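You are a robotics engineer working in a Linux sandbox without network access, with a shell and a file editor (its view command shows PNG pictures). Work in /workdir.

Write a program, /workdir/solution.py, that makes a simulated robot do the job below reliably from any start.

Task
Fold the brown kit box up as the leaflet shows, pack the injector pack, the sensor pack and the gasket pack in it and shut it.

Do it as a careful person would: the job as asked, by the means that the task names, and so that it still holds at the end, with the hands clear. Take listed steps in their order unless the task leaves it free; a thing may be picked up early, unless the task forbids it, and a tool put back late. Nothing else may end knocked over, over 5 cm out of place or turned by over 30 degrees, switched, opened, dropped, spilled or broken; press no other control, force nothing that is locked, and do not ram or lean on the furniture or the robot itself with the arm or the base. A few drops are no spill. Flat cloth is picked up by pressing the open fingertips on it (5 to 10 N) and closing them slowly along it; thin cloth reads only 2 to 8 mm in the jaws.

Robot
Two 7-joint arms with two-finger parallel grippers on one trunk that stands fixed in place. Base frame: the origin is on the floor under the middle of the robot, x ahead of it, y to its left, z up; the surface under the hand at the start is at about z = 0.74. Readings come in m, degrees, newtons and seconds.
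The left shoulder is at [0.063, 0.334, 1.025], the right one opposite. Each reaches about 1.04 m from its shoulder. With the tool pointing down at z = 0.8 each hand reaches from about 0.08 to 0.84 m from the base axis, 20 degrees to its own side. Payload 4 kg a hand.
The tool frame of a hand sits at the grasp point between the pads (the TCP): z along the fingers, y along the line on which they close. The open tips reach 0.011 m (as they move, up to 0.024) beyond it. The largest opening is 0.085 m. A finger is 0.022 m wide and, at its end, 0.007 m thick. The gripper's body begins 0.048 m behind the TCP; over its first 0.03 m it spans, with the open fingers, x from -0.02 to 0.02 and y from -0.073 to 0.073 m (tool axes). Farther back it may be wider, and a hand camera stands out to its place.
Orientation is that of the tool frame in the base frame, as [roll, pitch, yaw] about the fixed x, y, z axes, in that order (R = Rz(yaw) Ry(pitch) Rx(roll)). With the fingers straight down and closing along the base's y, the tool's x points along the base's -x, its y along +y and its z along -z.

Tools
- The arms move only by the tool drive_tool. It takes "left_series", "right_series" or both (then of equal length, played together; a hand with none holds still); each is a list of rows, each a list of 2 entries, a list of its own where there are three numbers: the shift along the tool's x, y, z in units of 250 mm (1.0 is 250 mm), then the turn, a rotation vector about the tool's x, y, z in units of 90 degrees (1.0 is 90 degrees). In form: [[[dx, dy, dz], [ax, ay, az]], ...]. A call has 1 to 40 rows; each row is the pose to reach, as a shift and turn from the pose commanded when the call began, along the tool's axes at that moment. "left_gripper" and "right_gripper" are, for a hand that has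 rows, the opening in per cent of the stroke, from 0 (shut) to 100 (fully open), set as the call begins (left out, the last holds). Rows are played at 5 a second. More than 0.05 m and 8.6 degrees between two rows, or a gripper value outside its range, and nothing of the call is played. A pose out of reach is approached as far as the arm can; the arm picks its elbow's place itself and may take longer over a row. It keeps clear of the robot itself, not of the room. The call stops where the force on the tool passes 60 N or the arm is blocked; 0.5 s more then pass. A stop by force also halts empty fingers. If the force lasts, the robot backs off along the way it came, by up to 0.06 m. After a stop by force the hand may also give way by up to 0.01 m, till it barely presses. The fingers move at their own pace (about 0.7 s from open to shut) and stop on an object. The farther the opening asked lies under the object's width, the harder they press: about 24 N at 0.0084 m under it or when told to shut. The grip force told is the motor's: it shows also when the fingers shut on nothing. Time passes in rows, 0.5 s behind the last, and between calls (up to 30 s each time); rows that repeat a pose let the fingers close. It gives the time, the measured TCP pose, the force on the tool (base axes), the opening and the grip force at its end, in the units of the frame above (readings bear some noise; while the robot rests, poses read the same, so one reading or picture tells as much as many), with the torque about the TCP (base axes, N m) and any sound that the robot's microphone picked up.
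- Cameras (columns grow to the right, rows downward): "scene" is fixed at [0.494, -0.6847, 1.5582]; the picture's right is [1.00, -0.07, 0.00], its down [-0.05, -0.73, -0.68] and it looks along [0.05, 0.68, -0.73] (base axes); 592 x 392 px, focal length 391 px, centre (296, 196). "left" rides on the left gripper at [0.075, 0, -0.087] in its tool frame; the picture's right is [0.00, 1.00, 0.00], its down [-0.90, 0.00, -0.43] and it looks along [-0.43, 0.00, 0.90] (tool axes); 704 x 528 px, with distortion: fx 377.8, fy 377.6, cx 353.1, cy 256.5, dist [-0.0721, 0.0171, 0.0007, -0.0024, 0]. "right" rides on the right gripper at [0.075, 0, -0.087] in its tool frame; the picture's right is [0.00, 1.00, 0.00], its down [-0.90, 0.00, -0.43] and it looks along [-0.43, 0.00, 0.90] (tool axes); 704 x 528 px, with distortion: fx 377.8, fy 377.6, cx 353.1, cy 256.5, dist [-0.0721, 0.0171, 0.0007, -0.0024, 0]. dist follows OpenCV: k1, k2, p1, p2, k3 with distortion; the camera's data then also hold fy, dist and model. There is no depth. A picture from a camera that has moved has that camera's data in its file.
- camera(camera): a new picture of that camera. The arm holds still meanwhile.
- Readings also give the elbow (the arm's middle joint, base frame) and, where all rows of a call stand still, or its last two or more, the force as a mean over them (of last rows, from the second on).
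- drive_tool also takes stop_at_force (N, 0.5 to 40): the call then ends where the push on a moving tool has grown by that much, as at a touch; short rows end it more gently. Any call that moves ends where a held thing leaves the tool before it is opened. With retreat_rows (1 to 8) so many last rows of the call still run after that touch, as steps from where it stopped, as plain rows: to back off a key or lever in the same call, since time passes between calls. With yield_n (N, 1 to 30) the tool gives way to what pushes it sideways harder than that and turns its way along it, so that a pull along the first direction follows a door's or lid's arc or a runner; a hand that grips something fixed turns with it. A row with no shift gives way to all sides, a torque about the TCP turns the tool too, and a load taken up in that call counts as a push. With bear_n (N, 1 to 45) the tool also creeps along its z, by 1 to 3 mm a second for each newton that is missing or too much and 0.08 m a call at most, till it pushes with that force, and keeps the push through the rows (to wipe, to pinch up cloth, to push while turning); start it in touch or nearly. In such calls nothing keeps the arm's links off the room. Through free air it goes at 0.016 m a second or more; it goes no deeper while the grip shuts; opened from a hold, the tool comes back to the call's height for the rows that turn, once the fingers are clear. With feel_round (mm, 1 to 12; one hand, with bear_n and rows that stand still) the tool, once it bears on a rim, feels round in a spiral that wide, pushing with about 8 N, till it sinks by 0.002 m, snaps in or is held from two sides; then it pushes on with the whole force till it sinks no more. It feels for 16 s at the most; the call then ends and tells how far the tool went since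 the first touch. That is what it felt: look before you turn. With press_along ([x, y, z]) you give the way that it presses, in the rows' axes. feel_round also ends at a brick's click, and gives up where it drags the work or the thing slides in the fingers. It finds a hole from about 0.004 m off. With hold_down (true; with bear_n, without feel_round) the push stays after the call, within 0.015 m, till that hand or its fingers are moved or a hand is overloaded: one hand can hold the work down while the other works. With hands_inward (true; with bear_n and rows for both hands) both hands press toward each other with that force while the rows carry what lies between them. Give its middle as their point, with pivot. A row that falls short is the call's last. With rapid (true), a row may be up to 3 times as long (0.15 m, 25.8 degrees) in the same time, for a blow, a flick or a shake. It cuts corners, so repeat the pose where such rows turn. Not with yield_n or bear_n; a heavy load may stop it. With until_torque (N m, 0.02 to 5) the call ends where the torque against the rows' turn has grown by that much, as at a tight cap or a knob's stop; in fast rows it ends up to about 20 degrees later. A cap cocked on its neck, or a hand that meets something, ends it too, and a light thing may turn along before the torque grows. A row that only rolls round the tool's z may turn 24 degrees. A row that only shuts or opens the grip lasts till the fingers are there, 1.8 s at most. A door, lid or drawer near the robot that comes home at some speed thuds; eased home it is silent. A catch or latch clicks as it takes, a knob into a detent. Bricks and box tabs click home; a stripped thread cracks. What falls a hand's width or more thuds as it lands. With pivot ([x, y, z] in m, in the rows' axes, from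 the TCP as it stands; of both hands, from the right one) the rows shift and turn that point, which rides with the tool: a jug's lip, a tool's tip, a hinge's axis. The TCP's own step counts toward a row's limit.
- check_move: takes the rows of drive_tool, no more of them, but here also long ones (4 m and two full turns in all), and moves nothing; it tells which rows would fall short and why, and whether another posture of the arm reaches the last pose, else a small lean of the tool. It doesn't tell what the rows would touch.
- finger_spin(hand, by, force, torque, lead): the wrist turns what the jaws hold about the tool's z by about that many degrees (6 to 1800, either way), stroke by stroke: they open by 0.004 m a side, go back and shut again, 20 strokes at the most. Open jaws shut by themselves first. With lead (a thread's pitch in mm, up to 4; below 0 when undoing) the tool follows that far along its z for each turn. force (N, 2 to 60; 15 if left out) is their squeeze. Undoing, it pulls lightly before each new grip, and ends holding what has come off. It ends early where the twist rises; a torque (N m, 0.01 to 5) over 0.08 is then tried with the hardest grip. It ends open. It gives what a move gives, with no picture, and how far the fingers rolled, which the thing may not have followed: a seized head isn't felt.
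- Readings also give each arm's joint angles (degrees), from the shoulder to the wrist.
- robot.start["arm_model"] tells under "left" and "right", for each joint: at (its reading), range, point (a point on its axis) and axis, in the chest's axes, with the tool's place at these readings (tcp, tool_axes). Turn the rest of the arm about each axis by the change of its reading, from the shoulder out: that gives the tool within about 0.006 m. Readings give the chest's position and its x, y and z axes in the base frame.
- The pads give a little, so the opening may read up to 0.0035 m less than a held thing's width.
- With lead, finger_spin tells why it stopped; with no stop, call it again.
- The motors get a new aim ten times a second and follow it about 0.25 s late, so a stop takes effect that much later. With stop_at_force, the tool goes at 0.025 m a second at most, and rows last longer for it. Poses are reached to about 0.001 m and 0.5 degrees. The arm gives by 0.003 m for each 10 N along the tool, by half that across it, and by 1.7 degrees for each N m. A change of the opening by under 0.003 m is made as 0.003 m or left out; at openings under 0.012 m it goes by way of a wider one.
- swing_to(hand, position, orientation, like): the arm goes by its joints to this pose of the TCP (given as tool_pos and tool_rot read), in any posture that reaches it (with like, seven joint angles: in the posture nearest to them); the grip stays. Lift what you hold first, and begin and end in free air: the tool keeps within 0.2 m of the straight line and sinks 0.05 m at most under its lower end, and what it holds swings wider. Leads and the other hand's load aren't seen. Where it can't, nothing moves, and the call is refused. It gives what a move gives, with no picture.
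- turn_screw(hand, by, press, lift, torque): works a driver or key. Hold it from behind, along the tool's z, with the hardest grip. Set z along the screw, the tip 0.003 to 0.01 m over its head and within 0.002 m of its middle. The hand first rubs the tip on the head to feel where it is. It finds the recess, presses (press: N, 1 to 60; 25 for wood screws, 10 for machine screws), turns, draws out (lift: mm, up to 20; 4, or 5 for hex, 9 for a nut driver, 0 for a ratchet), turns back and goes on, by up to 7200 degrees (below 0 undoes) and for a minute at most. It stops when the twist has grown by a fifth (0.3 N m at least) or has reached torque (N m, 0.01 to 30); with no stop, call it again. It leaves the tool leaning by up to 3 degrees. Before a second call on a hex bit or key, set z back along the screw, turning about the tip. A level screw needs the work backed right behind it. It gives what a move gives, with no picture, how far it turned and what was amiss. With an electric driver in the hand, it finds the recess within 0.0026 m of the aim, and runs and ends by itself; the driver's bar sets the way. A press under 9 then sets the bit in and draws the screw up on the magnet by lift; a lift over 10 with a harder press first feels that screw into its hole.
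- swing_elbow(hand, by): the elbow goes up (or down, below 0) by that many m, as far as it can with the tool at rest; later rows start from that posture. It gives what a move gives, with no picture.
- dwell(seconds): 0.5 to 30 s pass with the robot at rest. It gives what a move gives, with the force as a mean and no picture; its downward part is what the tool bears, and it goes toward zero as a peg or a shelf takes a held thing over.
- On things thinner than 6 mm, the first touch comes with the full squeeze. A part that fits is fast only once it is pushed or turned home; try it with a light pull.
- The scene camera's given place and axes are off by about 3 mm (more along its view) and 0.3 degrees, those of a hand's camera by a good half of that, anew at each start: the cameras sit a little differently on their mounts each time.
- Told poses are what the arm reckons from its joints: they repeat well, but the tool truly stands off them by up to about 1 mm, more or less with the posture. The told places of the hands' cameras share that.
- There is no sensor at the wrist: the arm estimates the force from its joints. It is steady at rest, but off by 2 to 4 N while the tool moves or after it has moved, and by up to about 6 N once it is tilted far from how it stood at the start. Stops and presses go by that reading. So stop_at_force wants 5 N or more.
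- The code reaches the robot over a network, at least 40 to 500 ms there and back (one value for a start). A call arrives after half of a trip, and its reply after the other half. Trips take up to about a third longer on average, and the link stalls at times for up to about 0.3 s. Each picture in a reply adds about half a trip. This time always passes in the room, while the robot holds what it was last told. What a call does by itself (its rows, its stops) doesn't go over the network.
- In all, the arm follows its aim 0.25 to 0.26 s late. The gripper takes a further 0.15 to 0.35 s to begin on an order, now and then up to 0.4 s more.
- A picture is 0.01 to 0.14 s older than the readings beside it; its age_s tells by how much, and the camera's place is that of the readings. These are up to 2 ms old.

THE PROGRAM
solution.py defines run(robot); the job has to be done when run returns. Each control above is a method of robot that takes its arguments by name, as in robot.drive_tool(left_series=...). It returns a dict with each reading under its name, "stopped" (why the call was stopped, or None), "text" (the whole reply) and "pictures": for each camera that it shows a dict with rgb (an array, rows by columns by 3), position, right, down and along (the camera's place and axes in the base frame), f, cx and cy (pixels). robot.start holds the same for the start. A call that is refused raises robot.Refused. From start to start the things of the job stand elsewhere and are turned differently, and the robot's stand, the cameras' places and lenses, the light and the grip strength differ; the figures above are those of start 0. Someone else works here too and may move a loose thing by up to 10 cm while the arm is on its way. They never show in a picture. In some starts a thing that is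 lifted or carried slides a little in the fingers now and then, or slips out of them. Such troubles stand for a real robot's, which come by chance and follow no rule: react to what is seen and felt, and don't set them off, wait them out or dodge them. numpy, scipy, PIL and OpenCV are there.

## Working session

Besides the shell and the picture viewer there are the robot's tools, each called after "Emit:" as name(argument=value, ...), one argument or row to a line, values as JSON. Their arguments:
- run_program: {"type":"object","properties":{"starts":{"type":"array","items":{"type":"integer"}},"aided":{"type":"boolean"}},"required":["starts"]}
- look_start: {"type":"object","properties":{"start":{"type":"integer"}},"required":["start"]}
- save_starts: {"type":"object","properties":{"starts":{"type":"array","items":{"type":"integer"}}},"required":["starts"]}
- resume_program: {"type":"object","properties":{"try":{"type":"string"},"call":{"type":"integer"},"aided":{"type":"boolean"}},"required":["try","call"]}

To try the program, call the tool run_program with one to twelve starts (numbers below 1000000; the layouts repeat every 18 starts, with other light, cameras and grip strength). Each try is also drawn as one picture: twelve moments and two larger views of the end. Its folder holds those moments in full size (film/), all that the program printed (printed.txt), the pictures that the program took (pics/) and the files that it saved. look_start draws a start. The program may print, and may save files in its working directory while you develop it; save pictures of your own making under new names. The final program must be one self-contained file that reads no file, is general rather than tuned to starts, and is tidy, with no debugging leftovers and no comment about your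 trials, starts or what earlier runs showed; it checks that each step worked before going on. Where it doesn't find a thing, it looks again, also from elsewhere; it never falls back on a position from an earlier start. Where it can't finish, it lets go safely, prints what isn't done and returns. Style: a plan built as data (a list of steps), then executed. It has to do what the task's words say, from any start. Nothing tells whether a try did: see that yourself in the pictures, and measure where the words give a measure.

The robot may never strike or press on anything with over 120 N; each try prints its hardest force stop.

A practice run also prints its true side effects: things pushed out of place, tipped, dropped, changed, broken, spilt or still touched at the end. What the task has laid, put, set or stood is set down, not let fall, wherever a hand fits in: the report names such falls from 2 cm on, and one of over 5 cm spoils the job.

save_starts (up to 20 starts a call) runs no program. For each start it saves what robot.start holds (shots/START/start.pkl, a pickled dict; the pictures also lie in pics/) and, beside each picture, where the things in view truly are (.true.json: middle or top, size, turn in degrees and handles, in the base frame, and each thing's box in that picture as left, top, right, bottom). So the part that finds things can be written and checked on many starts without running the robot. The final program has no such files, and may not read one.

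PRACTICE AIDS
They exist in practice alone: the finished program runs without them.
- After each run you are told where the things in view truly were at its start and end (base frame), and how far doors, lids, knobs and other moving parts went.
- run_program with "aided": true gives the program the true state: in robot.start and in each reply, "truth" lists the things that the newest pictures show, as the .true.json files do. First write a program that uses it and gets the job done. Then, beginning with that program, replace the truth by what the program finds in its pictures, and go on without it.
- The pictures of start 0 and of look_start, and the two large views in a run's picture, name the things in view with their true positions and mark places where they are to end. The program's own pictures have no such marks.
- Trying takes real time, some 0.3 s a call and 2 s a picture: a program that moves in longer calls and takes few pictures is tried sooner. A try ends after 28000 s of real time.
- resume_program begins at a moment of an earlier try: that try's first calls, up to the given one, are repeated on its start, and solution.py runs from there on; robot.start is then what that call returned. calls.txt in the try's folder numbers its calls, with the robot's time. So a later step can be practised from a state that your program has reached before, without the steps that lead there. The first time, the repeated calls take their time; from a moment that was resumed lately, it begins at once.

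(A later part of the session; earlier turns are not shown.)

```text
truly, parts that move: brown kit box back wall turns from 90 (shut) to 0 (open) degrees: -0 at the start, -0.2 to 90.5 on the way, 87.7 at the end; brown kit box left back ear turns from 90 (shut) to 0 (open) degrees: 0 at the start, -49 to 152.5 on the way, 89.5 at the end; brown kit box lid turns from 90 (shut) to 0 (open) degrees: 0 at the start, -2.1 to 93.2 on the way, 93.2 at the end; brown kit box left lid wing turns from 90 (shut) to 0 (open) degrees: 0 at the start, 0 to 163.9 on the way, 93.6 at the end; brown kit box left side turns from 90 (shut) to 0 (open) degrees: 0 at the start, 0 to 152.1 on the way, 89.9 at the end; brown kit box inner wall turns from 90 (shut) to 0 (open) degrees: -0 at the start, -0 to 109.2 on the way, 90.5 at the end; brown kit box right back ear turns from 90 (shut) to 0 (open) degrees: 0 at the start, -59.2 to 151.7 on the way, 89.5 at the end; brown kit box wall top turns from 90 (shut) to 0 (open) degrees: -0 at the start, -0 to 98.3 on the way, 88.7 at the end
The box is folded, packed and shut.

start 309: the program ran to its end; ended at 704 s after 290 calls; force stops 0; side effects: none; picture: runs/073_start309/film.png
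truly, at the start (base frame, m): brown kit box middle [0.572, 0.078, 0.741], turned 178.0 degrees; injector pack middle [0.804, 0.256, 0.753], turned 174.0 degrees; brown kit box inside top [0.572, 0.077, 0.743], turned 178.0 degrees; sensor pack middle [0.506, 0.35, 0.753], turned 143.0 degrees; gasket pack middle [0.504, -0.47, 0.75], turned 150.0 degrees; brown kit box lid flap middle [0.562, -0.246, 0.741], turned to 0.0 degrees (shut 90.0, open 0.0); brown kit box right lid wing middle [0.447, -0.142, 0.741], turned to 0.0 degrees (shut 90.0, open 0.0); brown kit box lid middle [0.565, -0.143, 0.741], turned to 0.0 degrees (shut 90.0, open 0.0); brown kit box right front ear middle [0.448, 0.195, 0.741], turned to -0.0 degrees (shut 90.0, open 0.0); brown kit box inner wall middle [0.578, 0.251, 0.741], turned to -0.0 degrees (shut 90.0, open 0.0); brown kit box wall top middle [0.577, 0.221, 0.741], turned to -0.0 degrees (shut 90.0, open 0.0); brown kit box front wall middle [0.576, 0.192, 0.741], turned to -0.0 degrees (shut 90.0, open 0.0); brown kit box back wall middle [0.568, -0.035, 0.741], turned to -0.0 degrees (shut 90.0, open 0.0); brown kit box right back ear middle [0.441, -0.03, 0.741], turned to 0.0 degrees (shut 90.0, open 0.0); brown kit box left lid wing middle [0.682, -0.15, 0.741], turned to 0.0 degrees (shut 90.0, open 0.0); brown kit box right side middle [0.444, 0.083, 0.741], turned to 0.0 degrees (shut 90.0, open 0.0)
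truly, at the end (base frame, m): brown kit box middle [0.53, 0.048, 0.741], turned 180.0 degrees; brown kit box wall top middle [0.53, 0.132, 0.795], turned to 86.5 degrees (shut 90.0, open 0.0); brown kit box back wall middle [0.53, -0.04, 0.768], turned to 87.7 degrees (shut 90.0, open 0.0); brown kit box lid flap middle [0.53, 0.123, 0.771], turned to 87.0 degrees (shut 90.0, open 0.0); brown kit box front wall middle [0.53, 0.135, 0.768], turned to 89.5 degrees (shut 90.0, open 0.0); brown kit box left back ear middle [0.602, -0.036, 0.768], turned to 89.5 degrees (shut 90.0, open 0.0); brown kit box inner wall middle [0.53, 0.128, 0.769], turned to 92.7 degrees (shut 90.0, open 0.0); brown kit box lid middle [0.53, 0.041, 0.794], turned to 92.7 degrees (shut 90.0, open 0.0); brown kit box left front ear middle [0.603, 0.131, 0.768], turned to 89.6 degrees (shut 90.0, open 0.0); brown kit box left lid wing middle [0.625, 0.044, 0.773], turned to 95.4 degrees (shut 90.0, open 0.0); brown kit box left side middle [0.632, 0.048, 0.768], turned to 89.5 degrees (shut 90.0, open 0.0); brown kit box right side middle [0.428, 0.049, 0.768], turned to 89.3 degrees (shut 90.0, open 0.0); kit box leaflet middle [0.941, -0.068, 0.873], turned -81.0 degrees
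truly, parts that move: brown kit box lid flap turns from 90 (shut) to 0 (open) degrees: 0 at the start, 0 to 107.4 on the way, 87 at the end; brown kit box right lid wing turns from 90 (shut) to 0 (open) degrees: 0 at the start, 0 to 168.9 on the way, 97.3 at the end; brown kit box lid turns from 90 (shut) to 0 (open) degrees: 0 at the start, -2.1 to 92.7 on the way, 92.7 at the end; brown kit box right front ear turns from 90 (shut) to 0 (open) degrees: -0 at the start, -43.4 to 149.2 on the way, 89.6 at the end; brown kit box inner wall turns from 90 (shut) to 0 (open) degrees: -0 at the start, -0 to 109.1 on the way, 92.7 at the end; brown kit box wall top turns from 90 (shut) to 0 (open) degrees: -0 at the start, -0 to 98.5 on the way, 86.5 at the end; brown kit box front wall turns from 90 (shut) to 0 (open) degrees: -0 at the start, -0 to 90.5 on the way, 89.5 at the end; brown kit box back wall turns from 90 (shut) to 0 (open) degrees: -0 at the start, -0.1 to 90.5 on the way, 87.7 at the end
The box is folded, packed and shut.

start 310: the program ran to its end; ended at 625 s after 273 calls; force stops 0; side effects: none; picture: runs/073_start310/film.png
truly, at the start (base frame, m): brown kit box middle [0.49, 0.054, 0.741], turned -171.0 degrees; injector pack middle [0.664, 0.347, 0.753], turned -114.0 degrees; brown kit box inside top [0.491, 0.052, 0.743], turned -171.0 degrees; sensor pack middle [0.432, 0.339, 0.753], turned -147.0 degrees; gasket pack middle [0.506, -0.424, 0.75], turned -170.0 degrees; brown kit box inner wall middle [0.465, 0.224, 0.741], turned to -0.0 degrees (shut 90.0, open 0.0); brown kit box wall top middle [0.469, 0.195, 0.741], turned to -0.0 degrees (shut 90.0, open 0.0); brown kit box front wall middle [0.474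, 0.166, 0.741], turned to -0.0 degrees (shut 90.0, open 0.0); brown kit box right lid wing middle [0.407, -0.186, 0.741], turned to 0.0 degrees (shut 90.0, open 0.0); brown kit box right back ear middle [0.38, -0.077, 0.741], turned to 0.0 degrees (shut 90.0, open 0.0); brown kit box lid middle [0.523, -0.165, 0.741], turned to 0.0 degrees (shut 90.0, open 0.0); brown kit box right front ear middle [0.347, 0.146, 0.741], turned to -0.0 degrees (shut 90.0, open 0.0); brown kit box left front ear middle [0.6, 0.184, 0.741], turned to -0.0 degrees (shut 90.0, open 0.0); brown kit box back wall middle [0.507, -0.058, 0.741], turned to -0.0 degrees (shut 90.0, open 0.0); brown kit box lid flap middle [0.539, -0.267, 0.741], turned to 0.0 degrees (shut 90.0, open 0.0); brown kit box right side middle [0.364, 0.035, 0.741], turned to 0.0 degrees (shut 90.0, open 0.0)
truly, at the end (base frame, m): brown kit box middle [0.434, 0.07, 0.741], turned -180.0 degrees; brown kit box wall top middle [0.434, 0.154, 0.795], turned to 87.1 degrees (shut 90.0, open 0.0); brown kit box back wall middle [0.434, -0.018, 0.768], turned to 87.7 degrees (shut 90.0, open 0.0); brown kit box left back ear middle [0.507, -0.013, 0.768], turned to 89.5 degrees (shut 90.0, open 0.0); brown kit box front wall middle [0.434, 0.157, 0.768], turned to 89.5 degrees (shut 90.0, open 0.0); brown kit box inner wall middle [0.434, 0.15, 0.769], turned to 92.2 degrees (shut 90.0, open 0.0); brown kit box lid flap middle [0.434, 0.145, 0.77], turned to 86.6 degrees (shut 90.0, open 0.0); brown kit box left front ear middle [0.506, 0.154, 0.768], turned to 89.6 degrees (shut 90.0, open 0.0); brown kit box lid middle [0.434, 0.063, 0.793], turned to 93.2 degrees (shut 90.0, open 0.0); brown kit box left lid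 wing middle [0.529, 0.067, 0.772], turned to 94.7 degrees (shut 90.0, open 0.0); brown kit box left side middle [0.536, 0.071, 0.768], turned to 89.4 degrees (shut 90.0, open 0.0); brown kit box right lid wing middle [0.339, 0.066, 0.772], turned to 96.0 degrees (shut 90.0, open 0.0); brown kit box right side middle [0.332, 0.07, 0.768], turned to 89.7 degrees (shut 90.0, open 0.0); kit box leaflet middle [0.796, -0.03, 0.873], turned -84.0 degrees
truly, parts that move: brown kit box inner wall turns from 90 (shut) to 0 (open) degrees: -0 at the start, -0 to 110.1 on the way, 92.2 at the end; brown kit box wall top turns from 90 (shut) to 0 (open) degrees: -0 at the start, -0 to 98.3 on the way, 87.1 at the end; brown kit box front wall turns from 90 (shut) to 0 (open) degrees: -0 at the start, -0 to 90.6 on the way, 89.5 at the end; brown kit box right lid wing turns from 90 (shut) to 0 (open) degrees: 0 at the start, 0 to 167.8 on the way, 96 at the end; brown kit box right back ear turns from 90 (shut) to 0 (open) degrees: 0 at the start, -63 to 152 on the way, 89.5 at the end; brown kit box lid turns from 90 (shut) to 0 (open) degrees: 0 at the start, -2.1 to 93.2 on the way, 93.2 at the end; brown kit box right front ear turns from 90 (shut) to 0 (open) degrees: -0 at the start, -63 to 151.8 on the way, 89.6 at the end; brown kit box left front ear turns from 90 (shut) to 0 (open) degrees: -0 at the start, -44.4 to 152.4 on the way, 89.6 at the end
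The box is folded, packed and shut.

start 311: the program ran to its end; ended at 632 s after 282 calls; force stops 0; side effects: none; picture: runs/073_start311/film.png
truly, at the start (base frame, m): brown kit box middle [0.507, 0.19, 0.741], turned 157.0 degrees; injector pack middle [0.786, 0.464, 0.753], turned 29.0 degrees; brown kit box inside top [0.507, 0.188, 0.743], turned 157.0 degrees; sensor pack middle [0.483, 0.517, 0.753], turned 86.0 degrees; gasket pack middle [0.55, -0.204, 0.75], turned -3.0 degrees; brown kit box lid middle [0.422, -0.015, 0.741], turned to -0.0 degrees (shut 90.0, open 0.0); brown kit box right lid wing middle [0.312, 0.028, 0.741], turned to 0.0 degrees (shut 90.0, open 0.0); brown kit box right front ear middle [0.432, 0.343, 0.741], turned to -0.0 degrees (shut 90.0, open 0.0); brown kit box lid flap middle [0.382, -0.11, 0.741], turned to 0.0 degrees (shut 90.0, open 0.0); brown kit box back wall middle [0.464, 0.085, 0.741], turned to -0.0 degrees (shut 90.0, open 0.0); brown kit box right back ear middle [0.346, 0.135, 0.741], turned to 0.0 degrees (shut 90.0, open 0.0); brown kit box inner wall middle [0.574, 0.349, 0.741], turned to -0.0 degrees (shut 90.0, open 0.0); brown kit box left lid wing middle [0.53, -0.063, 0.741], turned to 0.0 degrees (shut 90.0, open 0.0); brown kit box wall top middle [0.562, 0.322, 0.741], turned to -0.0 degrees (shut 90.0, open 0.0); brown kit box front wall middle [0.551, 0.294, 0.741], turned to -0.0 degrees (shut 90.0, open 0.0); brown kit box left back ear middle [0.582, 0.037, 0.741], turned to 0.0 degrees (shut 90.0, open 0.0)
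truly, at the end (base frame, m): brown kit box middle [0.481, 0.065, 0.741], turned 180.0 degrees; brown kit box wall top middle [0.482, 0.148, 0.795], turned to 87.7 degrees (shut 90.0, open 0.0); brown kit box back wall middle [0.481, -0.023, 0.768], turned to 87.7 degrees (shut 90.0, open 0.0); brown kit box left back ear middle [0.554, -0.019, 0.768], turned to 89.5 degrees (shut 90.0, open 0.0); brown kit box lid flap middle [0.482, 0.14, 0.77], turned to 86.6 degrees (shut 90.0, open 0.0); brown kit box front wall middle [0.482, 0.152, 0.768], turned to 89.5 degrees (shut 90.0, open 0.0); brown kit box inner wall middle [0.482, 0.145, 0.769], turned to 91.5 degrees (shut 90.0, open 0.0); brown kit box lid middle [0.481, 0.058, 0.793], turned to 93.2 degrees (shut 90.0, open 0.0); brown kit box left front ear middle [0.554, 0.148, 0.768], turned to 89.6 degrees (shut 90.0, open 0.0); brown kit box left lid wing middle [0.577, 0.061, 0.773], turned to 94.6 degrees (shut 90.0, open 0.0); brown kit box left side middle [0.583, 0.065, 0.768], turned to 89.5 degrees (shut 90.0, open 0.0); brown kit box right lid wing middle [0.387, 0.061, 0.773], turned to 97.8 degrees (shut 90.0, open 0.0); brown kit box right side middle [0.38, 0.065, 0.768], turned to 89.9 degrees (shut 90.0, open 0.0); kit box leaflet middle [0.843, -0.028, 0.873], turned -88.0 degrees
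truly, parts that move: brown kit box lid turns from 90 (shut) to 0 (open) degrees: -0 at the start, -2.1 to 93.2 on the way, 93.2 at the end; brown kit box right lid wing turns from 90 (shut) to 0 (open) degrees: 0 at the start, 0 to 171.4 on the way, 97.8 at the end; brown kit box right front ear turns from 90 (shut) to 0 (open) degrees: -0 at the start, -58 to 152.1 on the way, 89.6 at the end; brown kit box lid flap turns from 90 (shut) to 0 (open) degrees: 0 at the start, 0 to 110.1 on the way, 86.6 at the end; brown kit box back wall turns from 90 (shut) to 0 (open) degrees: -0 at the start, -0 to 90.5 on the way, 87.7 at the end; brown kit box right back ear turns from 90 (shut) to 0 (open) degrees: 0 at the start, -58 to 150.7 on the way, 89.5 at the end; brown kit box inner wall turns from 90 (shut) to 0 (open) degrees: -0 at the start, -0 to 107.8 on the way, 91.5 at the end; brown kit box left lid wing turns from 90 (shut) to 0 (open) degrees: 0 at the start, 0 to 165.4 on the way, 94.6 at the end
The box is folded, packed and shut.

start 312: the program ran to its end; ended at 562 s after 256 calls; force stops 0; side effects: none; picture: runs/073_start312/film.png
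truly, at the start (base frame, m): brown kit box middle [0.467, 0.052, 0.741], turned 167.0 degrees; injector pack middle [0.553, 0.497, 0.753], turned -61.0 degrees; brown kit box inside top [0.467, 0.05, 0.743], turned 167.0 degrees; sensor pack middle [0.495, 0.363, 0.753], turned -49.0 degrees; gasket pack middle [0.685, -0.358, 0.75], turned -87.0 degrees; brown kit box inner wall middle [0.507, 0.22, 0.741], turned to -0.0 degrees (shut 90.0, open 0.0); brown kit box back wall middle [0.441, -0.058, 0.741], turned to -0.0 degrees (shut 90.0, open 0.0); brown kit box lid middle [0.416, -0.163, 0.741], turned to -0.0 degrees (shut 90.0, open 0.0); brown kit box wall top middle [0.5, 0.191, 0.741], turned to -0.0 degrees (shut 90.0, open 0.0); brown kit box left lid wing middle [0.53, -0.194, 0.741], turned to 0.0 degrees (shut 90.0, open 0.0); brown kit box left back ear middle [0.566, -0.087, 0.741], turned to 0.0 degrees (shut 90.0, open 0.0); brown kit box front wall middle [0.493, 0.162, 0.741], turned to -0.0 degrees (shut 90.0, open 0.0); brown kit box right lid wing middle [0.301, -0.139, 0.741], turned to 0.0 degrees (shut 90.0, open 0.0); brown kit box right back ear middle [0.317, -0.028, 0.741], turned to 0.0 degrees (shut 90.0, open 0.0); brown kit box right front ear middle [0.368, 0.191, 0.741], turned to -0.0 degrees (shut 90.0, open 0.0); brown kit box lid flap middle [0.392, -0.264, 0.741], turned to 0.0 degrees (shut 90.0, open 0.0)
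truly, at the end (base frame, m): brown kit box middle [0.43, 0.074, 0.741], turned -180.0 degrees; brown kit box wall top middle [0.43, 0.158, 0.795], turned to 87.6 degrees (shut 90.0, open 0.0); brown kit box back wall middle [0.43, -0.014, 0.768], turned to 87.6 degrees (shut 90.0, open 0.0); brown kit box left back ear middle [0.502, -0.009, 0.768], turned to 89.5 degrees (shut 90.0, open 0.0); brown kit box lid flap middle [0.43, 0.149, 0.773], turned to 87.4 degrees (shut 90.0, open 0.0); brown kit box front wall middle [0.43, 0.161, 0.768], turned to 89.5 degrees (shut 90.0, open 0.0); brown kit box inner wall middle [0.43, 0.154, 0.769], turned to 91.6 degrees (shut 90.0, open 0.0); brown kit box lid middle [0.43, 0.067, 0.795], turned to 92.3 degrees (shut 90.0, open 0.0); brown kit box left front ear middle [0.502, 0.157, 0.768], turned to 89.6 degrees (shut 90.0, open 0.0); brown kit box left lid wing middle [0.526, 0.07, 0.774], turned to 93.4 degrees (shut 90.0, open 0.0); brown kit box left side middle [0.532, 0.074, 0.768], turned to 89.9 degrees (shut 90.0, open 0.0); brown kit box right lid wing middle [0.336, 0.07, 0.774], turned to 97.7 degrees (shut 90.0, open 0.0); brown kit box right side middle [0.329, 0.074, 0.768], turned to 89.9 degrees (shut 90.0, open 0.0); kit box leaflet middle [0.778, 0.006, 0.873], turned -102.0 degrees
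truly, parts that move: brown kit box inner wall turns from 90 (shut) to 0 (open) degrees: -0 at the start, -0 to 110.1 on the way, 91.6 at the end; brown kit box back wall turns from 90 (shut) to 0 (open) degrees: -0 at the start, -0.1 to 90.5 on the way, 87.6 at the end; brown kit box lid turns from 90 (shut) to 0 (open) degrees: -0 at the start, -2.2 to 92.3 on the way, 92.3 at the end; brown kit box wall top turns from 90 (shut) to 0 (open) degrees: -0 at the start, -0 to 98.4 on the way, 87.6 at the end; brown kit box left lid wing turns from 90 (shut) to 0 (open) degrees: 0 at the start, 0 to 164.1 on the way, 93.4 at the end; brown kit box left back ear turns from 90 (shut) to 0 (open) degrees: 0 at the start, -49.3 to 152.6 on the way, 89.5 at the end; brown kit box front wall turns from 90 (shut) to 0 (open) degrees: -0 at the start, -0 to 90.5 on the way, 89.5 at the end; brown kit box right lid wing turns from 90 (shut) to 0 (open) degrees: 0 at the start, 0 to 171.9 on the way, 97.7 at the end
The box is folded, packed and shut.

start 314: the program ran to its end; ended at 688 s after 299 calls; force stops 0; side effects: none; picture: runs/073_start314/film.png
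truly, at the start (base frame, m): brown kit box middle [0.655, 0.025, 0.741], turned 168.0 degrees; injector pack middle [0.696, 0.293, 0.753], turned 118.0 degrees; brown kit box inside top [0.655, 0.024, 0.743], turned 168.0 degrees; sensor pack middle [0.503, 0.253, 0.753], turned 41.0 degrees; gasket pack middle [0.591, -0.417, 0.75], turned -17.0 degrees; brown kit box right lid wing middle [0.493, -0.169, 0.741], turned to 0.0 degrees (shut 90.0, open 0.0); brown kit box lid flap middle [0.586, -0.292, 0.741], turned to 0.0 degrees (shut 90.0, open 0.0); brown kit box lid middle [0.608, -0.191, 0.741], turned to 0.0 degrees (shut 90.0, open 0.0); brown kit box right back ear middle [0.506, -0.057, 0.741], turned to 0.0 degrees (shut 90.0, open 0.0); brown kit box right front ear middle [0.554, 0.163, 0.741], turned to -0.0 degrees (shut 90.0, open 0.0); brown kit box back wall middle [0.631, -0.085, 0.741], turned to -0.0 degrees (shut 90.0, open 0.0); brown kit box right side middle [0.53, 0.053, 0.741], turned to 0.0 degrees (shut 90.0, open 0.0); brown kit box left lid wing middle [0.723, -0.219, 0.741], turned to 0.0 degrees (shut 90.0, open 0.0); brown kit box left back ear middle [0.757, -0.112, 0.741], turned to 0.0 degrees (shut 90.0, open 0.0); brown kit box front wall middle [0.68, 0.136, 0.741], turned to -0.0 degrees (shut 90.0, open 0.0); brown kit box wall top middle [0.686, 0.165, 0.741], turned to -0.0 degrees (shut 90.0, open 0.0)
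truly, at the end (base frame, m): brown kit box middle [0.532, 0.044, 0.741], turned -180.0 degrees; brown kit box wall top middle [0.532, 0.127, 0.795], turned to 87.3 degrees (shut 90.0, open 0.0); brown kit box back wall middle [0.532, -0.044, 0.768], turned to 88.1 degrees (shut 90.0, open 0.0); brown kit box left back ear middle [0.604, -0.04, 0.768], turned to 89.5 degrees (shut 90.0, open 0.0); brown kit box lid flap middle [0.532, 0.119, 0.773], turned to 88.1 degrees (shut 90.0, open 0.0); brown kit box front wall middle [0.532, 0.131, 0.768], turned to 89.5 degrees (shut 90.0, open 0.0); brown kit box inner wall middle [0.532, 0.123, 0.769], turned to 91.9 degrees (shut 90.0, open 0.0); brown kit box lid middle [0.532, 0.037, 0.795], turned to 91.7 degrees (shut 90.0, open 0.0); brown kit box left front ear middle [0.604, 0.127, 0.768], turned to 89.6 degrees (shut 90.0, open 0.0); brown kit box left lid wing middle [0.627, 0.041, 0.774], turned to 94.8 degrees (shut 90.0, open 0.0); brown kit box left side middle [0.634, 0.044, 0.768], turned to 89.6 degrees (shut 90.0, open 0.0); brown kit box right lid wing middle [0.437, 0.04, 0.774], turned to 95.7 degrees (shut 90.0, open 0.0); brown kit box right side middle [0.43, 0.044, 0.768], turned to 89.2 degrees (shut 90.0, open 0.0)
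truly, parts that move: brown kit box right lid wing turns from 90 (shut) to 0 (open) degrees: 0 at the start, 0 to 166.9 on the way, 95.7 at the end; brown kit box lid flap turns from 90 (shut) to 0 (open) degrees: 0 at the start, 0 to 111.9 on the way, 88.1 at the end; brown kit box lid turns from 90 (shut) to 0 (open) degrees: 0 at the start, -2.1 to 91.7 on the way, 91.7 at the end; brown kit box right back ear turns from 90 (shut) to 0 (open) degrees: 0 at the start, -27.9 to 151.7 on the way, 89.5 at the end; brown kit box right front ear turns from 90 (shut) to 0 (open) degrees: -0 at the start, -27.9 to 151.1 on the way, 89.6 at the end; brown kit box back wall turns from 90 (shut) to 0 (open) degrees: -0 at the start, -0.5 to 90.5 on the way, 88.1 at the end; brown kit box right side turns from 90 (shut) to 0 (open) degrees: 0 at the start, 0 to 146.9 on the way, 89.2 at the end; brown kit box left lid wing turns from 90 (shut) to 0 (open) degrees: 0 at the start, 0 to 166.6 on the way, 94.8 at the end
The box is folded, packed and shut.

start 315: the program ran to its end; ended at 613 s after 263 calls; force stops 0; side effects: none; picture: runs/073_start315/film.png
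truly, at the start (base frame, m): brown kit box middle [0.568, 0.148, 0.741], turned 172.0 degrees; injector pack middle [0.761, 0.376, 0.753], turned 131.0 degrees; brown kit box inside top [0.568, 0.146, 0.743], turned 172.0 degrees; sensor pack middle [0.475, 0.437, 0.753], turned 146.0 degrees; gasket pack middle [0.579, -0.333, 0.75], turned -49.0 degrees; brown kit box right lid wing middle [0.42, -0.058, 0.741], turned to 0.0 degrees (shut 90.0, open 0.0); brown kit box right front ear middle [0.457, 0.277, 0.741], turned to -0.0 degrees (shut 90.0, open 0.0); brown kit box inner wall middle [0.592, 0.319, 0.741], turned to -0.0 degrees (shut 90.0, open 0.0); brown kit box right back ear middle [0.425, 0.055, 0.741], turned to 0.0 degrees (shut 90.0, open 0.0); brown kit box wall top middle [0.588, 0.29, 0.741], turned to -0.0 degrees (shut 90.0, open 0.0); brown kit box front wall middle [0.584, 0.26, 0.741], turned to -0.0 degrees (shut 90.0, open 0.0); brown kit box lid middle [0.537, -0.071, 0.741], turned to 0.0 degrees (shut 90.0, open 0.0); brown kit box back wall middle [0.552, 0.036, 0.741], turned to -0.0 degrees (shut 90.0, open 0.0); brown kit box lid flap middle [0.522, -0.174, 0.741], turned to 0.0 degrees (shut 90.0, open 0.0); brown kit box right side middle [0.441, 0.166, 0.741], turned to 0.0 degrees (shut 90.0, open 0.0); brown kit box left front ear middle [0.71, 0.242, 0.741], turned to -0.0 degrees (shut 90.0, open 0.0)
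truly, at the end (base frame, m): brown kit box middle [0.534, 0.046, 0.741], turned -180.0 degrees; brown kit box wall top middle [0.534, 0.13, 0.795], turned to 86.4 degrees (shut 90.0, open 0.0); brown kit box back wall middle [0.534, -0.042, 0.768], turned to 87.7 degrees (shut 90.0, open 0.0); brown kit box left back ear middle [0.606, -0.037, 0.768], turned to 89.5 degrees (shut 90.0, open 0.0); brown kit box lid flap middle [0.534, 0.121, 0.77], turned to 86.7 degrees (shut 90.0, open 0.0); brown kit box front wall middle [0.534, 0.133, 0.768], turned to 89.5 degrees (shut 90.0, open 0.0); brown kit box inner wall middle [0.534, 0.126, 0.769], turned to 92.8 degrees (shut 90.0, open 0.0); brown kit box lid middle [0.534, 0.039, 0.793], turned to 93.0 degrees (shut 90.0, open 0.0); brown kit box left front ear middle [0.606, 0.129, 0.768], turned to 89.6 degrees (shut 90.0, open 0.0); brown kit box left lid wing middle [0.629, 0.042, 0.773], turned to 94.8 degrees (shut 90.0, open 0.0); brown kit box left side middle [0.635, 0.046, 0.768], turned to 89.7 degrees (shut 90.0, open 0.0); brown kit box right lid wing middle [0.439, 0.042, 0.773], turned to 95.7 degrees (shut 90.0, open 0.0); brown kit box right side middle [0.432, 0.046, 0.768], turned to 89.4 degrees (shut 90.0, open 0.0); kit box leaflet middle [0.887, -0.057, 0.873], turned -96.0 degrees
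truly, parts that move: brown kit box right lid wing turns from 90 (shut) to 0 (open) degrees: 0 at the start, 0 to 167.7 on the way, 95.7 at the end; brown kit box right front ear turns from 90 (shut) to 0 (open) degrees: -0 at the start, -41.9 to 151.2 on the way, 89.6 at the end; brown kit box inner wall turns from 90 (shut) to 0 (open) degrees: -0 at the start, -0 to 109 on the way, 92.8 at the end; brown kit box right back ear turns from 90 (shut) to 0 (open) degrees: 0 at the start, -41.9 to 151.6 on the way, 89.5 at the end; brown kit box wall top turns from 90 (shut) to 0 (open) degrees: -0 at the start, -0 to 98.5 on the way, 86.4 at the end; brown kit box front wall turns from 90 (shut) to 0 (open) degrees: -0 at the start, -0 to 90.6 on the way, 89.5 at the end; brown kit box lid turns from 90 (shut) to 0 (open) degrees: 0 at the start, -2.2 to 93 on the way, 93 at the end; brown kit box back wall turns from 90 (shut) to 0 (open) degrees: -0 at the start, -0.1 to 90.5 on the way, 87.7 at the end
The box is folded, packed and shut.

start 316: the program ran to its end; ended at 634 s after 267 calls; force stops 0; side effects: none; picture: runs/073_start316/film.png
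truly, at the start (base frame, m): brown kit box middle [0.569, 0.06, 0.741], turned -177.0 degrees; injector pack middle [0.703, 0.377, 0.753], turned 29.0 degrees; brown kit box inside top [0.569, 0.058, 0.743], turned -177.0 degrees; sensor pack middle [0.554, 0.41, 0.753], turned -2.0 degrees; gasket pack middle [0.678, -0.412, 0.75], turned -141.0 degrees; brown kit box back wall middle [0.574, -0.053, 0.741], turned to -0.0 degrees (shut 90.0, open 0.0); brown kit box lid middle [0.58, -0.161, 0.741], turned to 0.0 degrees (shut 90.0, open 0.0); brown kit box right back ear middle [0.446, -0.059, 0.741], turned to 0.0 degrees (shut 90.0, open 0.0); brown kit box right lid wing middle [0.462, -0.17, 0.741], turned to 0.0 degrees (shut 90.0, open 0.0); brown kit box right side middle [0.441, 0.054, 0.741], turned to 0.0 degrees (shut 90.0, open 0.0); brown kit box left back ear middle [0.702, -0.046, 0.741], turned to 0.0 degrees (shut 90.0, open 0.0); brown kit box left lid wing middle [0.697, -0.159, 0.741], turned to 0.0 degrees (shut 90.0, open 0.0); brown kit box lid flap middle [0.585, -0.264, 0.741], turned to 0.0 degrees (shut 90.0, open 0.0); brown kit box left side middle [0.697, 0.066, 0.741], turned to 0.0 degrees (shut 90.0, open 0.0); brown kit box front wall middle [0.563, 0.173, 0.741], turned to -0.0 degrees (shut 90.0, open 0.0); brown kit box inner wall middle [0.56, 0.232, 0.741], turned to -0.0 degrees (shut 90.0, open 0.0)
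truly, at the end (base frame, m): brown kit box middle [0.483, 0.062, 0.741], turned 180.0 degrees; brown kit box wall top middle [0.483, 0.146, 0.795], turned to 87.3 degrees (shut 90.0, open 0.0); brown kit box back wall middle [0.482, -0.025, 0.768], turned to 87.7 degrees (shut 90.0, open 0.0); brown kit box left back ear middle [0.554, -0.022, 0.768], turned to 89.5 degrees (shut 90.0, open 0.0); brown kit box front wall middle [0.483, 0.149, 0.768], turned to 89.5 degrees (shut 90.0, open 0.0); brown kit box inner wall middle [0.483, 0.142, 0.769], turned to 91.9 degrees (shut 90.0, open 0.0); brown kit box lid flap middle [0.483, 0.138, 0.769], turned to 86.4 degrees (shut 90.0, open 0.0); brown kit box lid middle [0.483, 0.055, 0.793], turned to 93.4 degrees (shut 90.0, open 0.0); brown kit box left front ear middle [0.556, 0.145, 0.768], turned to 89.6 degrees (shut 90.0, open 0.0); brown kit box left lid wing middle [0.578, 0.058, 0.772], turned to 94.6 degrees (shut 90.0, open 0.0); brown kit box left side middle [0.584, 0.062, 0.768], turned to 89.5 degrees (shut 90.0, open 0.0); brown kit box right lid wing middle [0.388, 0.059, 0.772], turned to 95.8 degrees (shut 90.0, open 0.0); brown kit box right side middle [0.381, 0.063, 0.768], turned to 89.8 degrees (shut 90.0, open 0.0)
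truly, parts that move: brown kit box back wall turns from 90 (shut) to 0 (open) degrees: -0 at the start, -0.3 to 90.5 on the way, 87.7 at the end; brown kit box lid turns from 90 (shut) to 0 (open) degrees: 0 at the start, -1.8 to 93.4 on the way, 93.4 at the end; brown kit box right back ear turns from 90 (shut) to 0 (open) degrees: 0 at the start, -57.8 to 152.2 on the way, 89.5 at the end; brown kit box right lid wing turns from 90 (shut) to 0 (open) degrees: 0 at the start, 0 to 167.5 on the way, 95.8 at the end; brown kit box right side turns from 90 (shut) to 0 (open) degrees: 0 at the start, 0 to 154.6 on the way, 89.8 at the end; brown kit box left back ear turns from 90 (shut) to 0 (open) degrees: 0 at the start, -46.4 to 152.4 on the way, 89.5 at the end; brown kit box left lid wing turns from 90 (shut) to 0 (open) degrees: 0 at the start, 0 to 165.1 on the way, 94.6 at the end; brown kit box lid flap turns from 90 (shut) to 0 (open) degrees: 0 at the start, 0 to 109.5 on the way, 86.4 at the end
The box is folded, packed and shut.
```

```bash
cd /workdir && ls runs/073_start306/pics | tail -12 && cat > /tmp/mont.py <<'EOF'
import sys, glob, os, cv2, numpy as np
out = sys.argv[1]
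tiles = []
for run in sys.argv[2:]:
    lefts = sorted(glob.glob(f'{run}/pics/*_left.png'), key=lambda p: int(os.path.basename(p).split('_')[0]))
    rights = sorted(glob.glob(f'{run}/pics/*_right.png'), key=lambda p: int(os.path.basename(p).split('_')[0]))
    pair = []
    for p in (lefts[-2], lefts[-1]):
        im = cv2.imread(p)[0:400, 60:640]
        im = cv2.resize(im, (290, 200), interpolation=cv2.INTER_AREA)
        cv2.putText(im, run.split('start')[-1] + ' ' + os.path.basename(p)[:-4], (3, 14), cv2.FONT_HERSHEY_SIMPLEX, 0.45, (0, 255, 255), 1)
        pair.append(im)
    tiles.append(np.hstack(pair))
while len(tiles) % 3:
    tiles.append(np.zeros_like(tiles[0]))
cv2.imwrite(out, np.vstack([np.hstack(tiles[i:i + 3]) for i in range(0, len(tiles), 3)]))
EOF
python3 /tmp/mont.py /tmp/mont_073.png runs/072_start* runs/073_start*
```

```text
308_right.json
308_right.png
310_right.json
310_right.png
314_left.json
314_left.png
315_right.json
315_right.png
333_left.json
333_left.png
334_right.json
334_right.png
```

View /tmp/mont_073.png

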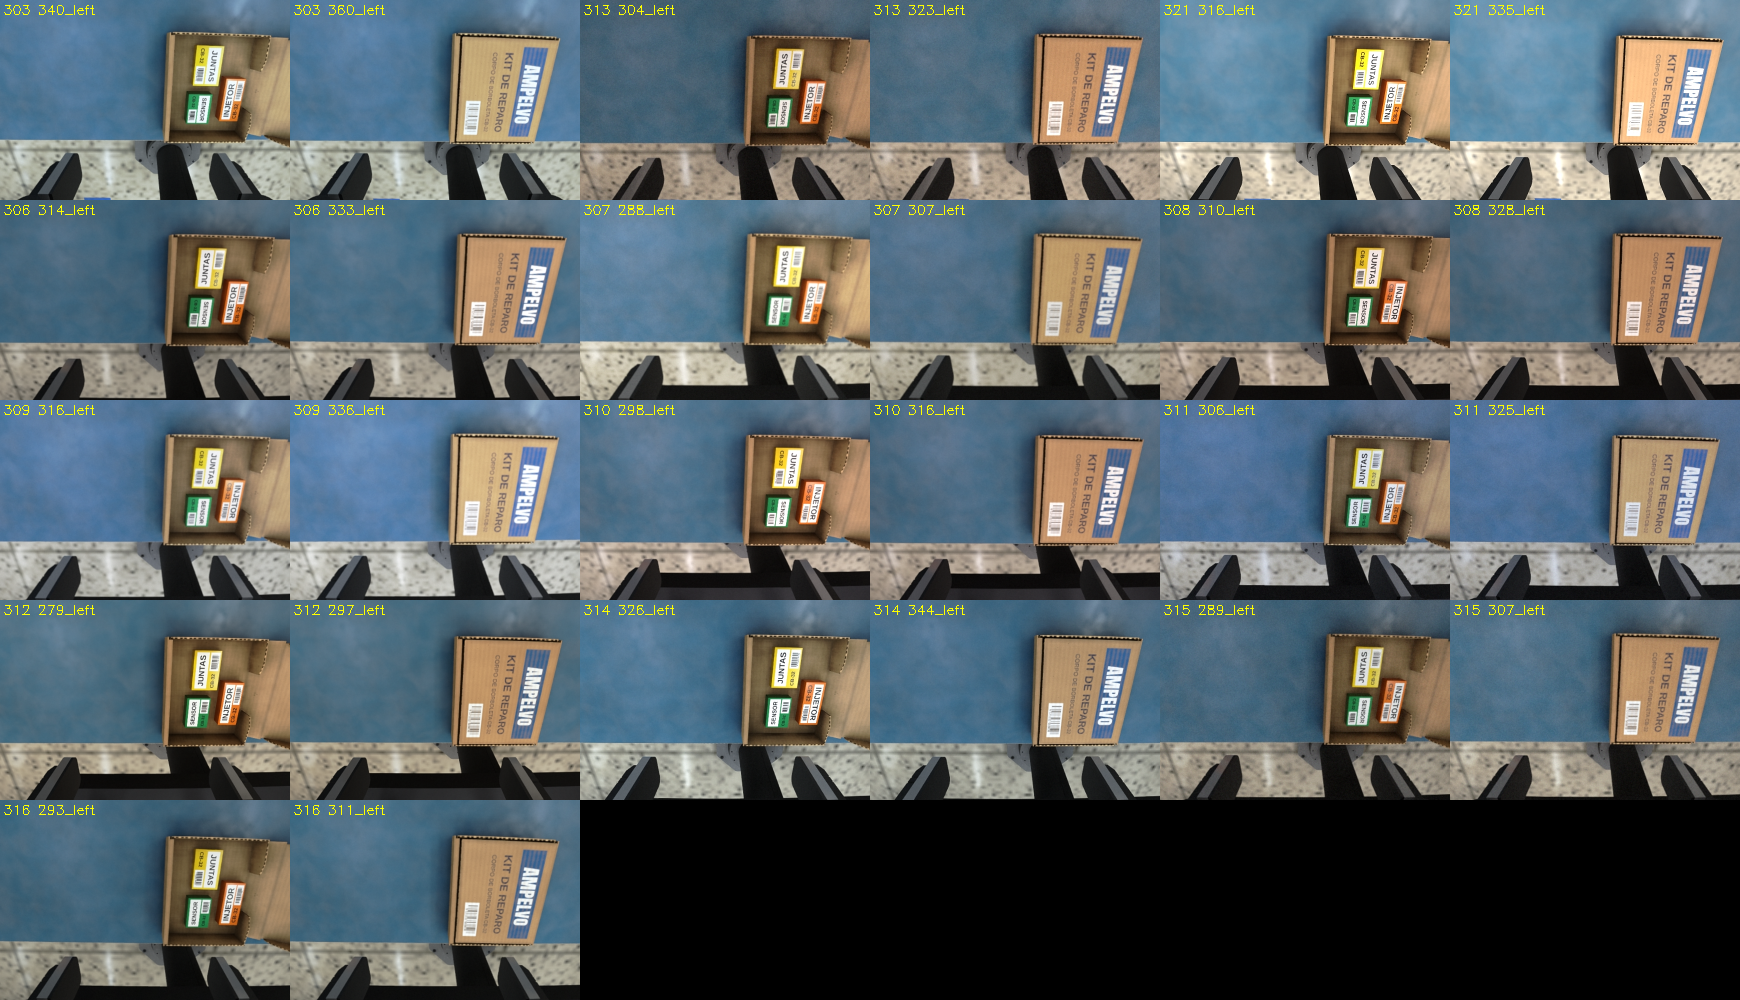

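Emit:
run_program(
  starts=[317,318,319,320,322,323,48211,130577,271828,577215,693147,914159],
  aided=false,
)

```text
start 317: the program ran to its end; ended at 712 s after 303 calls; force stops 0; side effects: none; picture: runs/074_start317/film.png
truly, at the start (base frame, m): brown kit box middle [0.519, 0.151, 0.741], turned -173.0 degrees; injector pack middle [0.556, 0.439, 0.753], turned 79.0 degrees; brown kit box inside top [0.519, 0.15, 0.743], turned -173.0 degrees; sensor pack middle [0.426, 0.406, 0.753], turned 67.0 degrees; gasket pack middle [0.546, -0.255, 0.75], turned 21.0 degrees; brown kit box right back ear middle [0.406, 0.023, 0.741], turned to 0.0 degrees (shut 90.0, open 0.0); brown kit box right lid wing middle [0.431, -0.087, 0.741], turned to 0.0 degrees (shut 90.0, open 0.0); brown kit box inner wall middle [0.497, 0.322, 0.741], turned to -0.0 degrees (shut 90.0, open 0.0); brown kit box wall top middle [0.501, 0.293, 0.741], turned to -0.0 degrees (shut 90.0, open 0.0); brown kit box right front ear middle [0.378, 0.247, 0.741], turned to -0.0 degrees (shut 90.0, open 0.0); brown kit box front wall middle [0.505, 0.264, 0.741], turned to -0.0 degrees (shut 90.0, open 0.0); brown kit box right side middle [0.392, 0.135, 0.741], turned to 0.0 degrees (shut 90.0, open 0.0); brown kit box back wall middle [0.533, 0.039, 0.741], turned to -0.0 degrees (shut 90.0, open 0.0); brown kit box lid middle [0.547, -0.068, 0.741], turned to 0.0 degrees (shut 90.0, open 0.0); brown kit box left front ear middle [0.632, 0.279, 0.741], turned to -0.0 degrees (shut 90.0, open 0.0); brown kit box lid flap middle [0.56, -0.171, 0.741], turned to 0.0 degrees (shut 90.0, open 0.0)
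truly, at the end (base frame, m): brown kit box middle [0.481, 0.061, 0.741], turned 180.0 degrees; brown kit box wall top middle [0.482, 0.144, 0.795], turned to 87.0 degrees (shut 90.0, open 0.0); brown kit box back wall middle [0.48, -0.027, 0.768], turned to 87.7 degrees (shut 90.0, open 0.0); brown kit box lid flap middle [0.482, 0.136, 0.771], turned to 87.0 degrees (shut 90.0, open 0.0); brown kit box left back ear middle [0.553, -0.023, 0.768], turned to 89.5 degrees (shut 90.0, open 0.0); brown kit box front wall middle [0.482, 0.148, 0.768], turned to 89.5 degrees (shut 90.0, open 0.0); brown kit box inner wall middle [0.482, 0.141, 0.769], turned to 92.2 degrees (shut 90.0, open 0.0); brown kit box lid middle [0.481, 0.054, 0.794], turned to 92.7 degrees (shut 90.0, open 0.0); brown kit box left front ear middle [0.554, 0.144, 0.768], turned to 89.6 degrees (shut 90.0, open 0.0); brown kit box left lid wing middle [0.576, 0.056, 0.773], turned to 94.9 degrees (shut 90.0, open 0.0); brown kit box left side middle [0.583, 0.06, 0.768], turned to 89.3 degrees (shut 90.0, open 0.0); brown kit box right lid wing middle [0.386, 0.058, 0.773], turned to 95.4 degrees (shut 90.0, open 0.0); brown kit box right side middle [0.379, 0.062, 0.768], turned to 89.3 degrees (shut 90.0, open 0.0); kit box leaflet middle [0.867, 0.091, 0.873], turned -89.0 degrees
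truly, parts that move: brown kit box right back ear turns from 90 (shut) to 0 (open) degrees: 0 at the start, -41.1 to 150.6 on the way, 89.5 at the end; brown kit box right lid wing turns from 90 (shut) to 0 (open) degrees: 0 at the start, 0 to 166.3 on the way, 95.4 at the end; brown kit box inner wall turns from 90 (shut) to 0 (open) degrees: -0 at the start, -0 to 109.2 on the way, 92.2 at the end; brown kit box wall top turns from 90 (shut) to 0 (open) degrees: -0 at the start, -0 to 98.4 on the way, 87 at the end; brown kit box right front ear turns from 90 (shut) to 0 (open) degrees: -0 at the start, -41.2 to 152.1 on the way, 89.6 at the end; brown kit box front wall turns from 90 (shut) to 0 (open) degrees: -0 at the start, -0 to 90.5 on the way, 89.5 at the end; brown kit box right side turns from 90 (shut) to 0 (open) degrees: 0 at the start, 0 to 150 on the way, 89.3 at the end; brown kit box back wall turns from 90 (shut) to 0 (open) degrees: -0 at the start, -0.1 to 90.5 on the way, 87.7 at the end
The box is folded, packed and shut.

start 318: the program ran to its end; ended at 641 s after 281 calls; force stops 0; side effects: none; picture: runs/074_start318/film.png
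truly, at the start (base frame, m): brown kit box middle [0.624, 0.131, 0.741], turned 176.0 degrees; injector pack middle [0.844, 0.421, 0.753], turned -167.0 degrees; brown kit box inside top [0.624, 0.13, 0.743], turned 176.0 degrees; sensor pack middle [0.659, 0.431, 0.753], turned -175.0 degrees; gasket pack middle [0.825, -0.277, 0.75], turned -11.0 degrees; brown kit box right back ear middle [0.488, 0.028, 0.741], turned to 0.0 degrees (shut 90.0, open 0.0); brown kit box right lid wing middle [0.491, -0.085, 0.741], turned to 0.0 degrees (shut 90.0, open 0.0); brown kit box right front ear middle [0.503, 0.252, 0.741], turned to -0.0 degrees (shut 90.0, open 0.0); brown kit box right side middle [0.496, 0.14, 0.741], turned to 0.0 degrees (shut 90.0, open 0.0); brown kit box wall top middle [0.633, 0.274, 0.741], turned to -0.0 degrees (shut 90.0, open 0.0); brown kit box inner wall middle [0.635, 0.303, 0.741], turned to -0.0 degrees (shut 90.0, open 0.0); brown kit box front wall middle [0.631, 0.244, 0.741], turned to -0.0 degrees (shut 90.0, open 0.0); brown kit box lid middle [0.609, -0.09, 0.741], turned to 0.0 degrees (shut 90.0, open 0.0); brown kit box back wall middle [0.616, 0.018, 0.741], turned to -0.0 degrees (shut 90.0, open 0.0); brown kit box lid flap middle [0.602, -0.193, 0.741], turned to 0.0 degrees (shut 90.0, open 0.0); brown kit box left front ear middle [0.759, 0.235, 0.741], turned to -0.0 degrees (shut 90.0, open 0.0)
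truly, at the end (base frame, m): brown kit box middle [0.533, 0.047, 0.741], turned -180.0 degrees; brown kit box wall top middle [0.532, 0.13, 0.795], turned to 86.5 degrees (shut 90.0, open 0.0); brown kit box back wall middle [0.534, -0.041, 0.768], turned to 87.7 degrees (shut 90.0, open 0.0); brown kit box left back ear middle [0.606, -0.036, 0.768], turned to 89.5 degrees (shut 90.0, open 0.0); brown kit box lid flap middle [0.532, 0.122, 0.771], turned to 86.9 degrees (shut 90.0, open 0.0); brown kit box front wall middle [0.532, 0.134, 0.768], turned to 89.5 degrees (shut 90.0, open 0.0); brown kit box inner wall middle [0.532, 0.127, 0.769], turned to 92.7 degrees (shut 90.0, open 0.0); brown kit box lid middle [0.533, 0.04, 0.794], turned to 92.8 degrees (shut 90.0, open 0.0); brown kit box left front ear middle [0.605, 0.131, 0.768], turned to 89.6 degrees (shut 90.0, open 0.0); brown kit box left lid wing middle [0.629, 0.044, 0.773], turned to 93.7 degrees (shut 90.0, open 0.0); brown kit box left side middle [0.635, 0.048, 0.768], turned to 89.6 degrees (shut 90.0, open 0.0); brown kit box right lid wing middle [0.438, 0.042, 0.773], turned to 95.6 degrees (shut 90.0, open 0.0); brown kit box right side middle [0.431, 0.046, 0.768], turned to 89.4 degrees (shut 90.0, open 0.0)
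truly, parts that move: brown kit box right back ear turns from 90 (shut) to 0 (open) degrees: 0 at the start, -28.9 to 151.3 on the way, 89.5 at the end; brown kit box right lid wing turns from 90 (shut) to 0 (open) degrees: 0 at the start, 0 to 167.4 on the way, 95.6 at the end; brown kit box right front ear turns from 90 (shut) to 0 (open) degrees: -0 at the start, -28.9 to 152.1 on the way, 89.6 at the end; brown kit box right side turns from 90 (shut) to 0 (open) degrees: 0 at the start, 0 to 147.1 on the way, 89.4 at the end; brown kit box wall top turns from 90 (shut) to 0 (open) degrees: -0 at the start, -0 to 98.5 on the way, 86.5 at the end; brown kit box inner wall turns from 90 (shut) to 0 (open) degrees: -0 at the start, -0 to 111.9 on the way, 92.7 at the end; brown kit box front wall turns from 90 (shut) to 0 (open) degrees: -0 at the start, -0 to 90.5 on the way, 89.5 at the end; brown kit box lid turns from 90 (shut) to 0 (open) degrees: 0 at the start, -2.2 to 92.8 on the way, 92.8 at the end
The box is folded, packed and shut.

start 319: the program ran to its end; ended at 628 s after 279 calls; force stops 0; side effects: none; picture: runs/074_start319/film.png
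truly, at the start (base frame, m): brown kit box middle [0.514, 0.023, 0.741], turned -180.0 degrees; injector pack middle [0.642, 0.373, 0.753], turned -21.0 degrees; brown kit box inside top [0.514, 0.022, 0.743], turned -180.0 degrees; sensor pack middle [0.492, 0.327, 0.753], turned 121.0 degrees; gasket pack middle [0.668, -0.435, 0.75], turned -153.0 degrees; brown kit box lid middle [0.514, -0.198, 0.741], turned to 0.0 degrees (shut 90.0, open 0.0); brown kit box back wall middle [0.514, -0.09, 0.741], turned to -0.0 degrees (shut 90.0, open 0.0); brown kit box lid flap middle [0.514, -0.301, 0.741], turned to 0.0 degrees (shut 90.0, open 0.0); brown kit box right lid wing middle [0.396, -0.202, 0.741], turned to 0.0 degrees (shut 90.0, open 0.0); brown kit box left lid wing middle [0.632, -0.201, 0.741], turned to 0.0 degrees (shut 90.0, open 0.0); brown kit box right back ear middle [0.386, -0.089, 0.741], turned to 0.0 degrees (shut 90.0, open 0.0); brown kit box left back ear middle [0.642, -0.089, 0.741], turned to 0.0 degrees (shut 90.0, open 0.0); brown kit box inner wall middle [0.513, 0.196, 0.741], turned to -0.0 degrees (shut 90.0, open 0.0); brown kit box wall top middle [0.513, 0.166, 0.741], turned to -0.0 degrees (shut 90.0, open 0.0); brown kit box front wall middle [0.513, 0.137, 0.741], turned to -0.0 degrees (shut 90.0, open 0.0); brown kit box right side middle [0.385, 0.023, 0.741], turned to 0.0 degrees (shut 90.0, open 0.0)
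truly, at the end (base frame, m): brown kit box middle [0.482, 0.059, 0.741], turned 180.0 degrees; brown kit box wall top middle [0.482, 0.142, 0.795], turned to 87.8 degrees (shut 90.0, open 0.0); brown kit box back wall middle [0.482, -0.029, 0.768], turned to 87.6 degrees (shut 90.0, open 0.0); brown kit box left back ear middle [0.554, -0.025, 0.768], turned to 89.4 degrees (shut 90.0, open 0.0); brown kit box lid flap middle [0.482, 0.134, 0.773], turned to 87.6 degrees (shut 90.0, open 0.0); brown kit box front wall middle [0.482, 0.146, 0.768], turned to 89.5 degrees (shut 90.0, open 0.0); brown kit box inner wall middle [0.482, 0.138, 0.769], turned to 91.4 degrees (shut 90.0, open 0.0); brown kit box lid middle [0.482, 0.052, 0.795], turned to 92.1 degrees (shut 90.0, open 0.0); brown kit box left front ear middle [0.555, 0.142, 0.768], turned to 89.6 degrees (shut 90.0, open 0.0); brown kit box left lid wing middle [0.577, 0.055, 0.774], turned to 94.7 degrees (shut 90.0, open 0.0); brown kit box left side middle [0.584, 0.058, 0.768], turned to 89.3 degrees (shut 90.0, open 0.0); brown kit box right side middle [0.38, 0.059, 0.768], turned to 89.9 degrees (shut 90.0, open 0.0); kit box leaflet middle [0.873, -0.155, 0.873], turned -103.0 degrees
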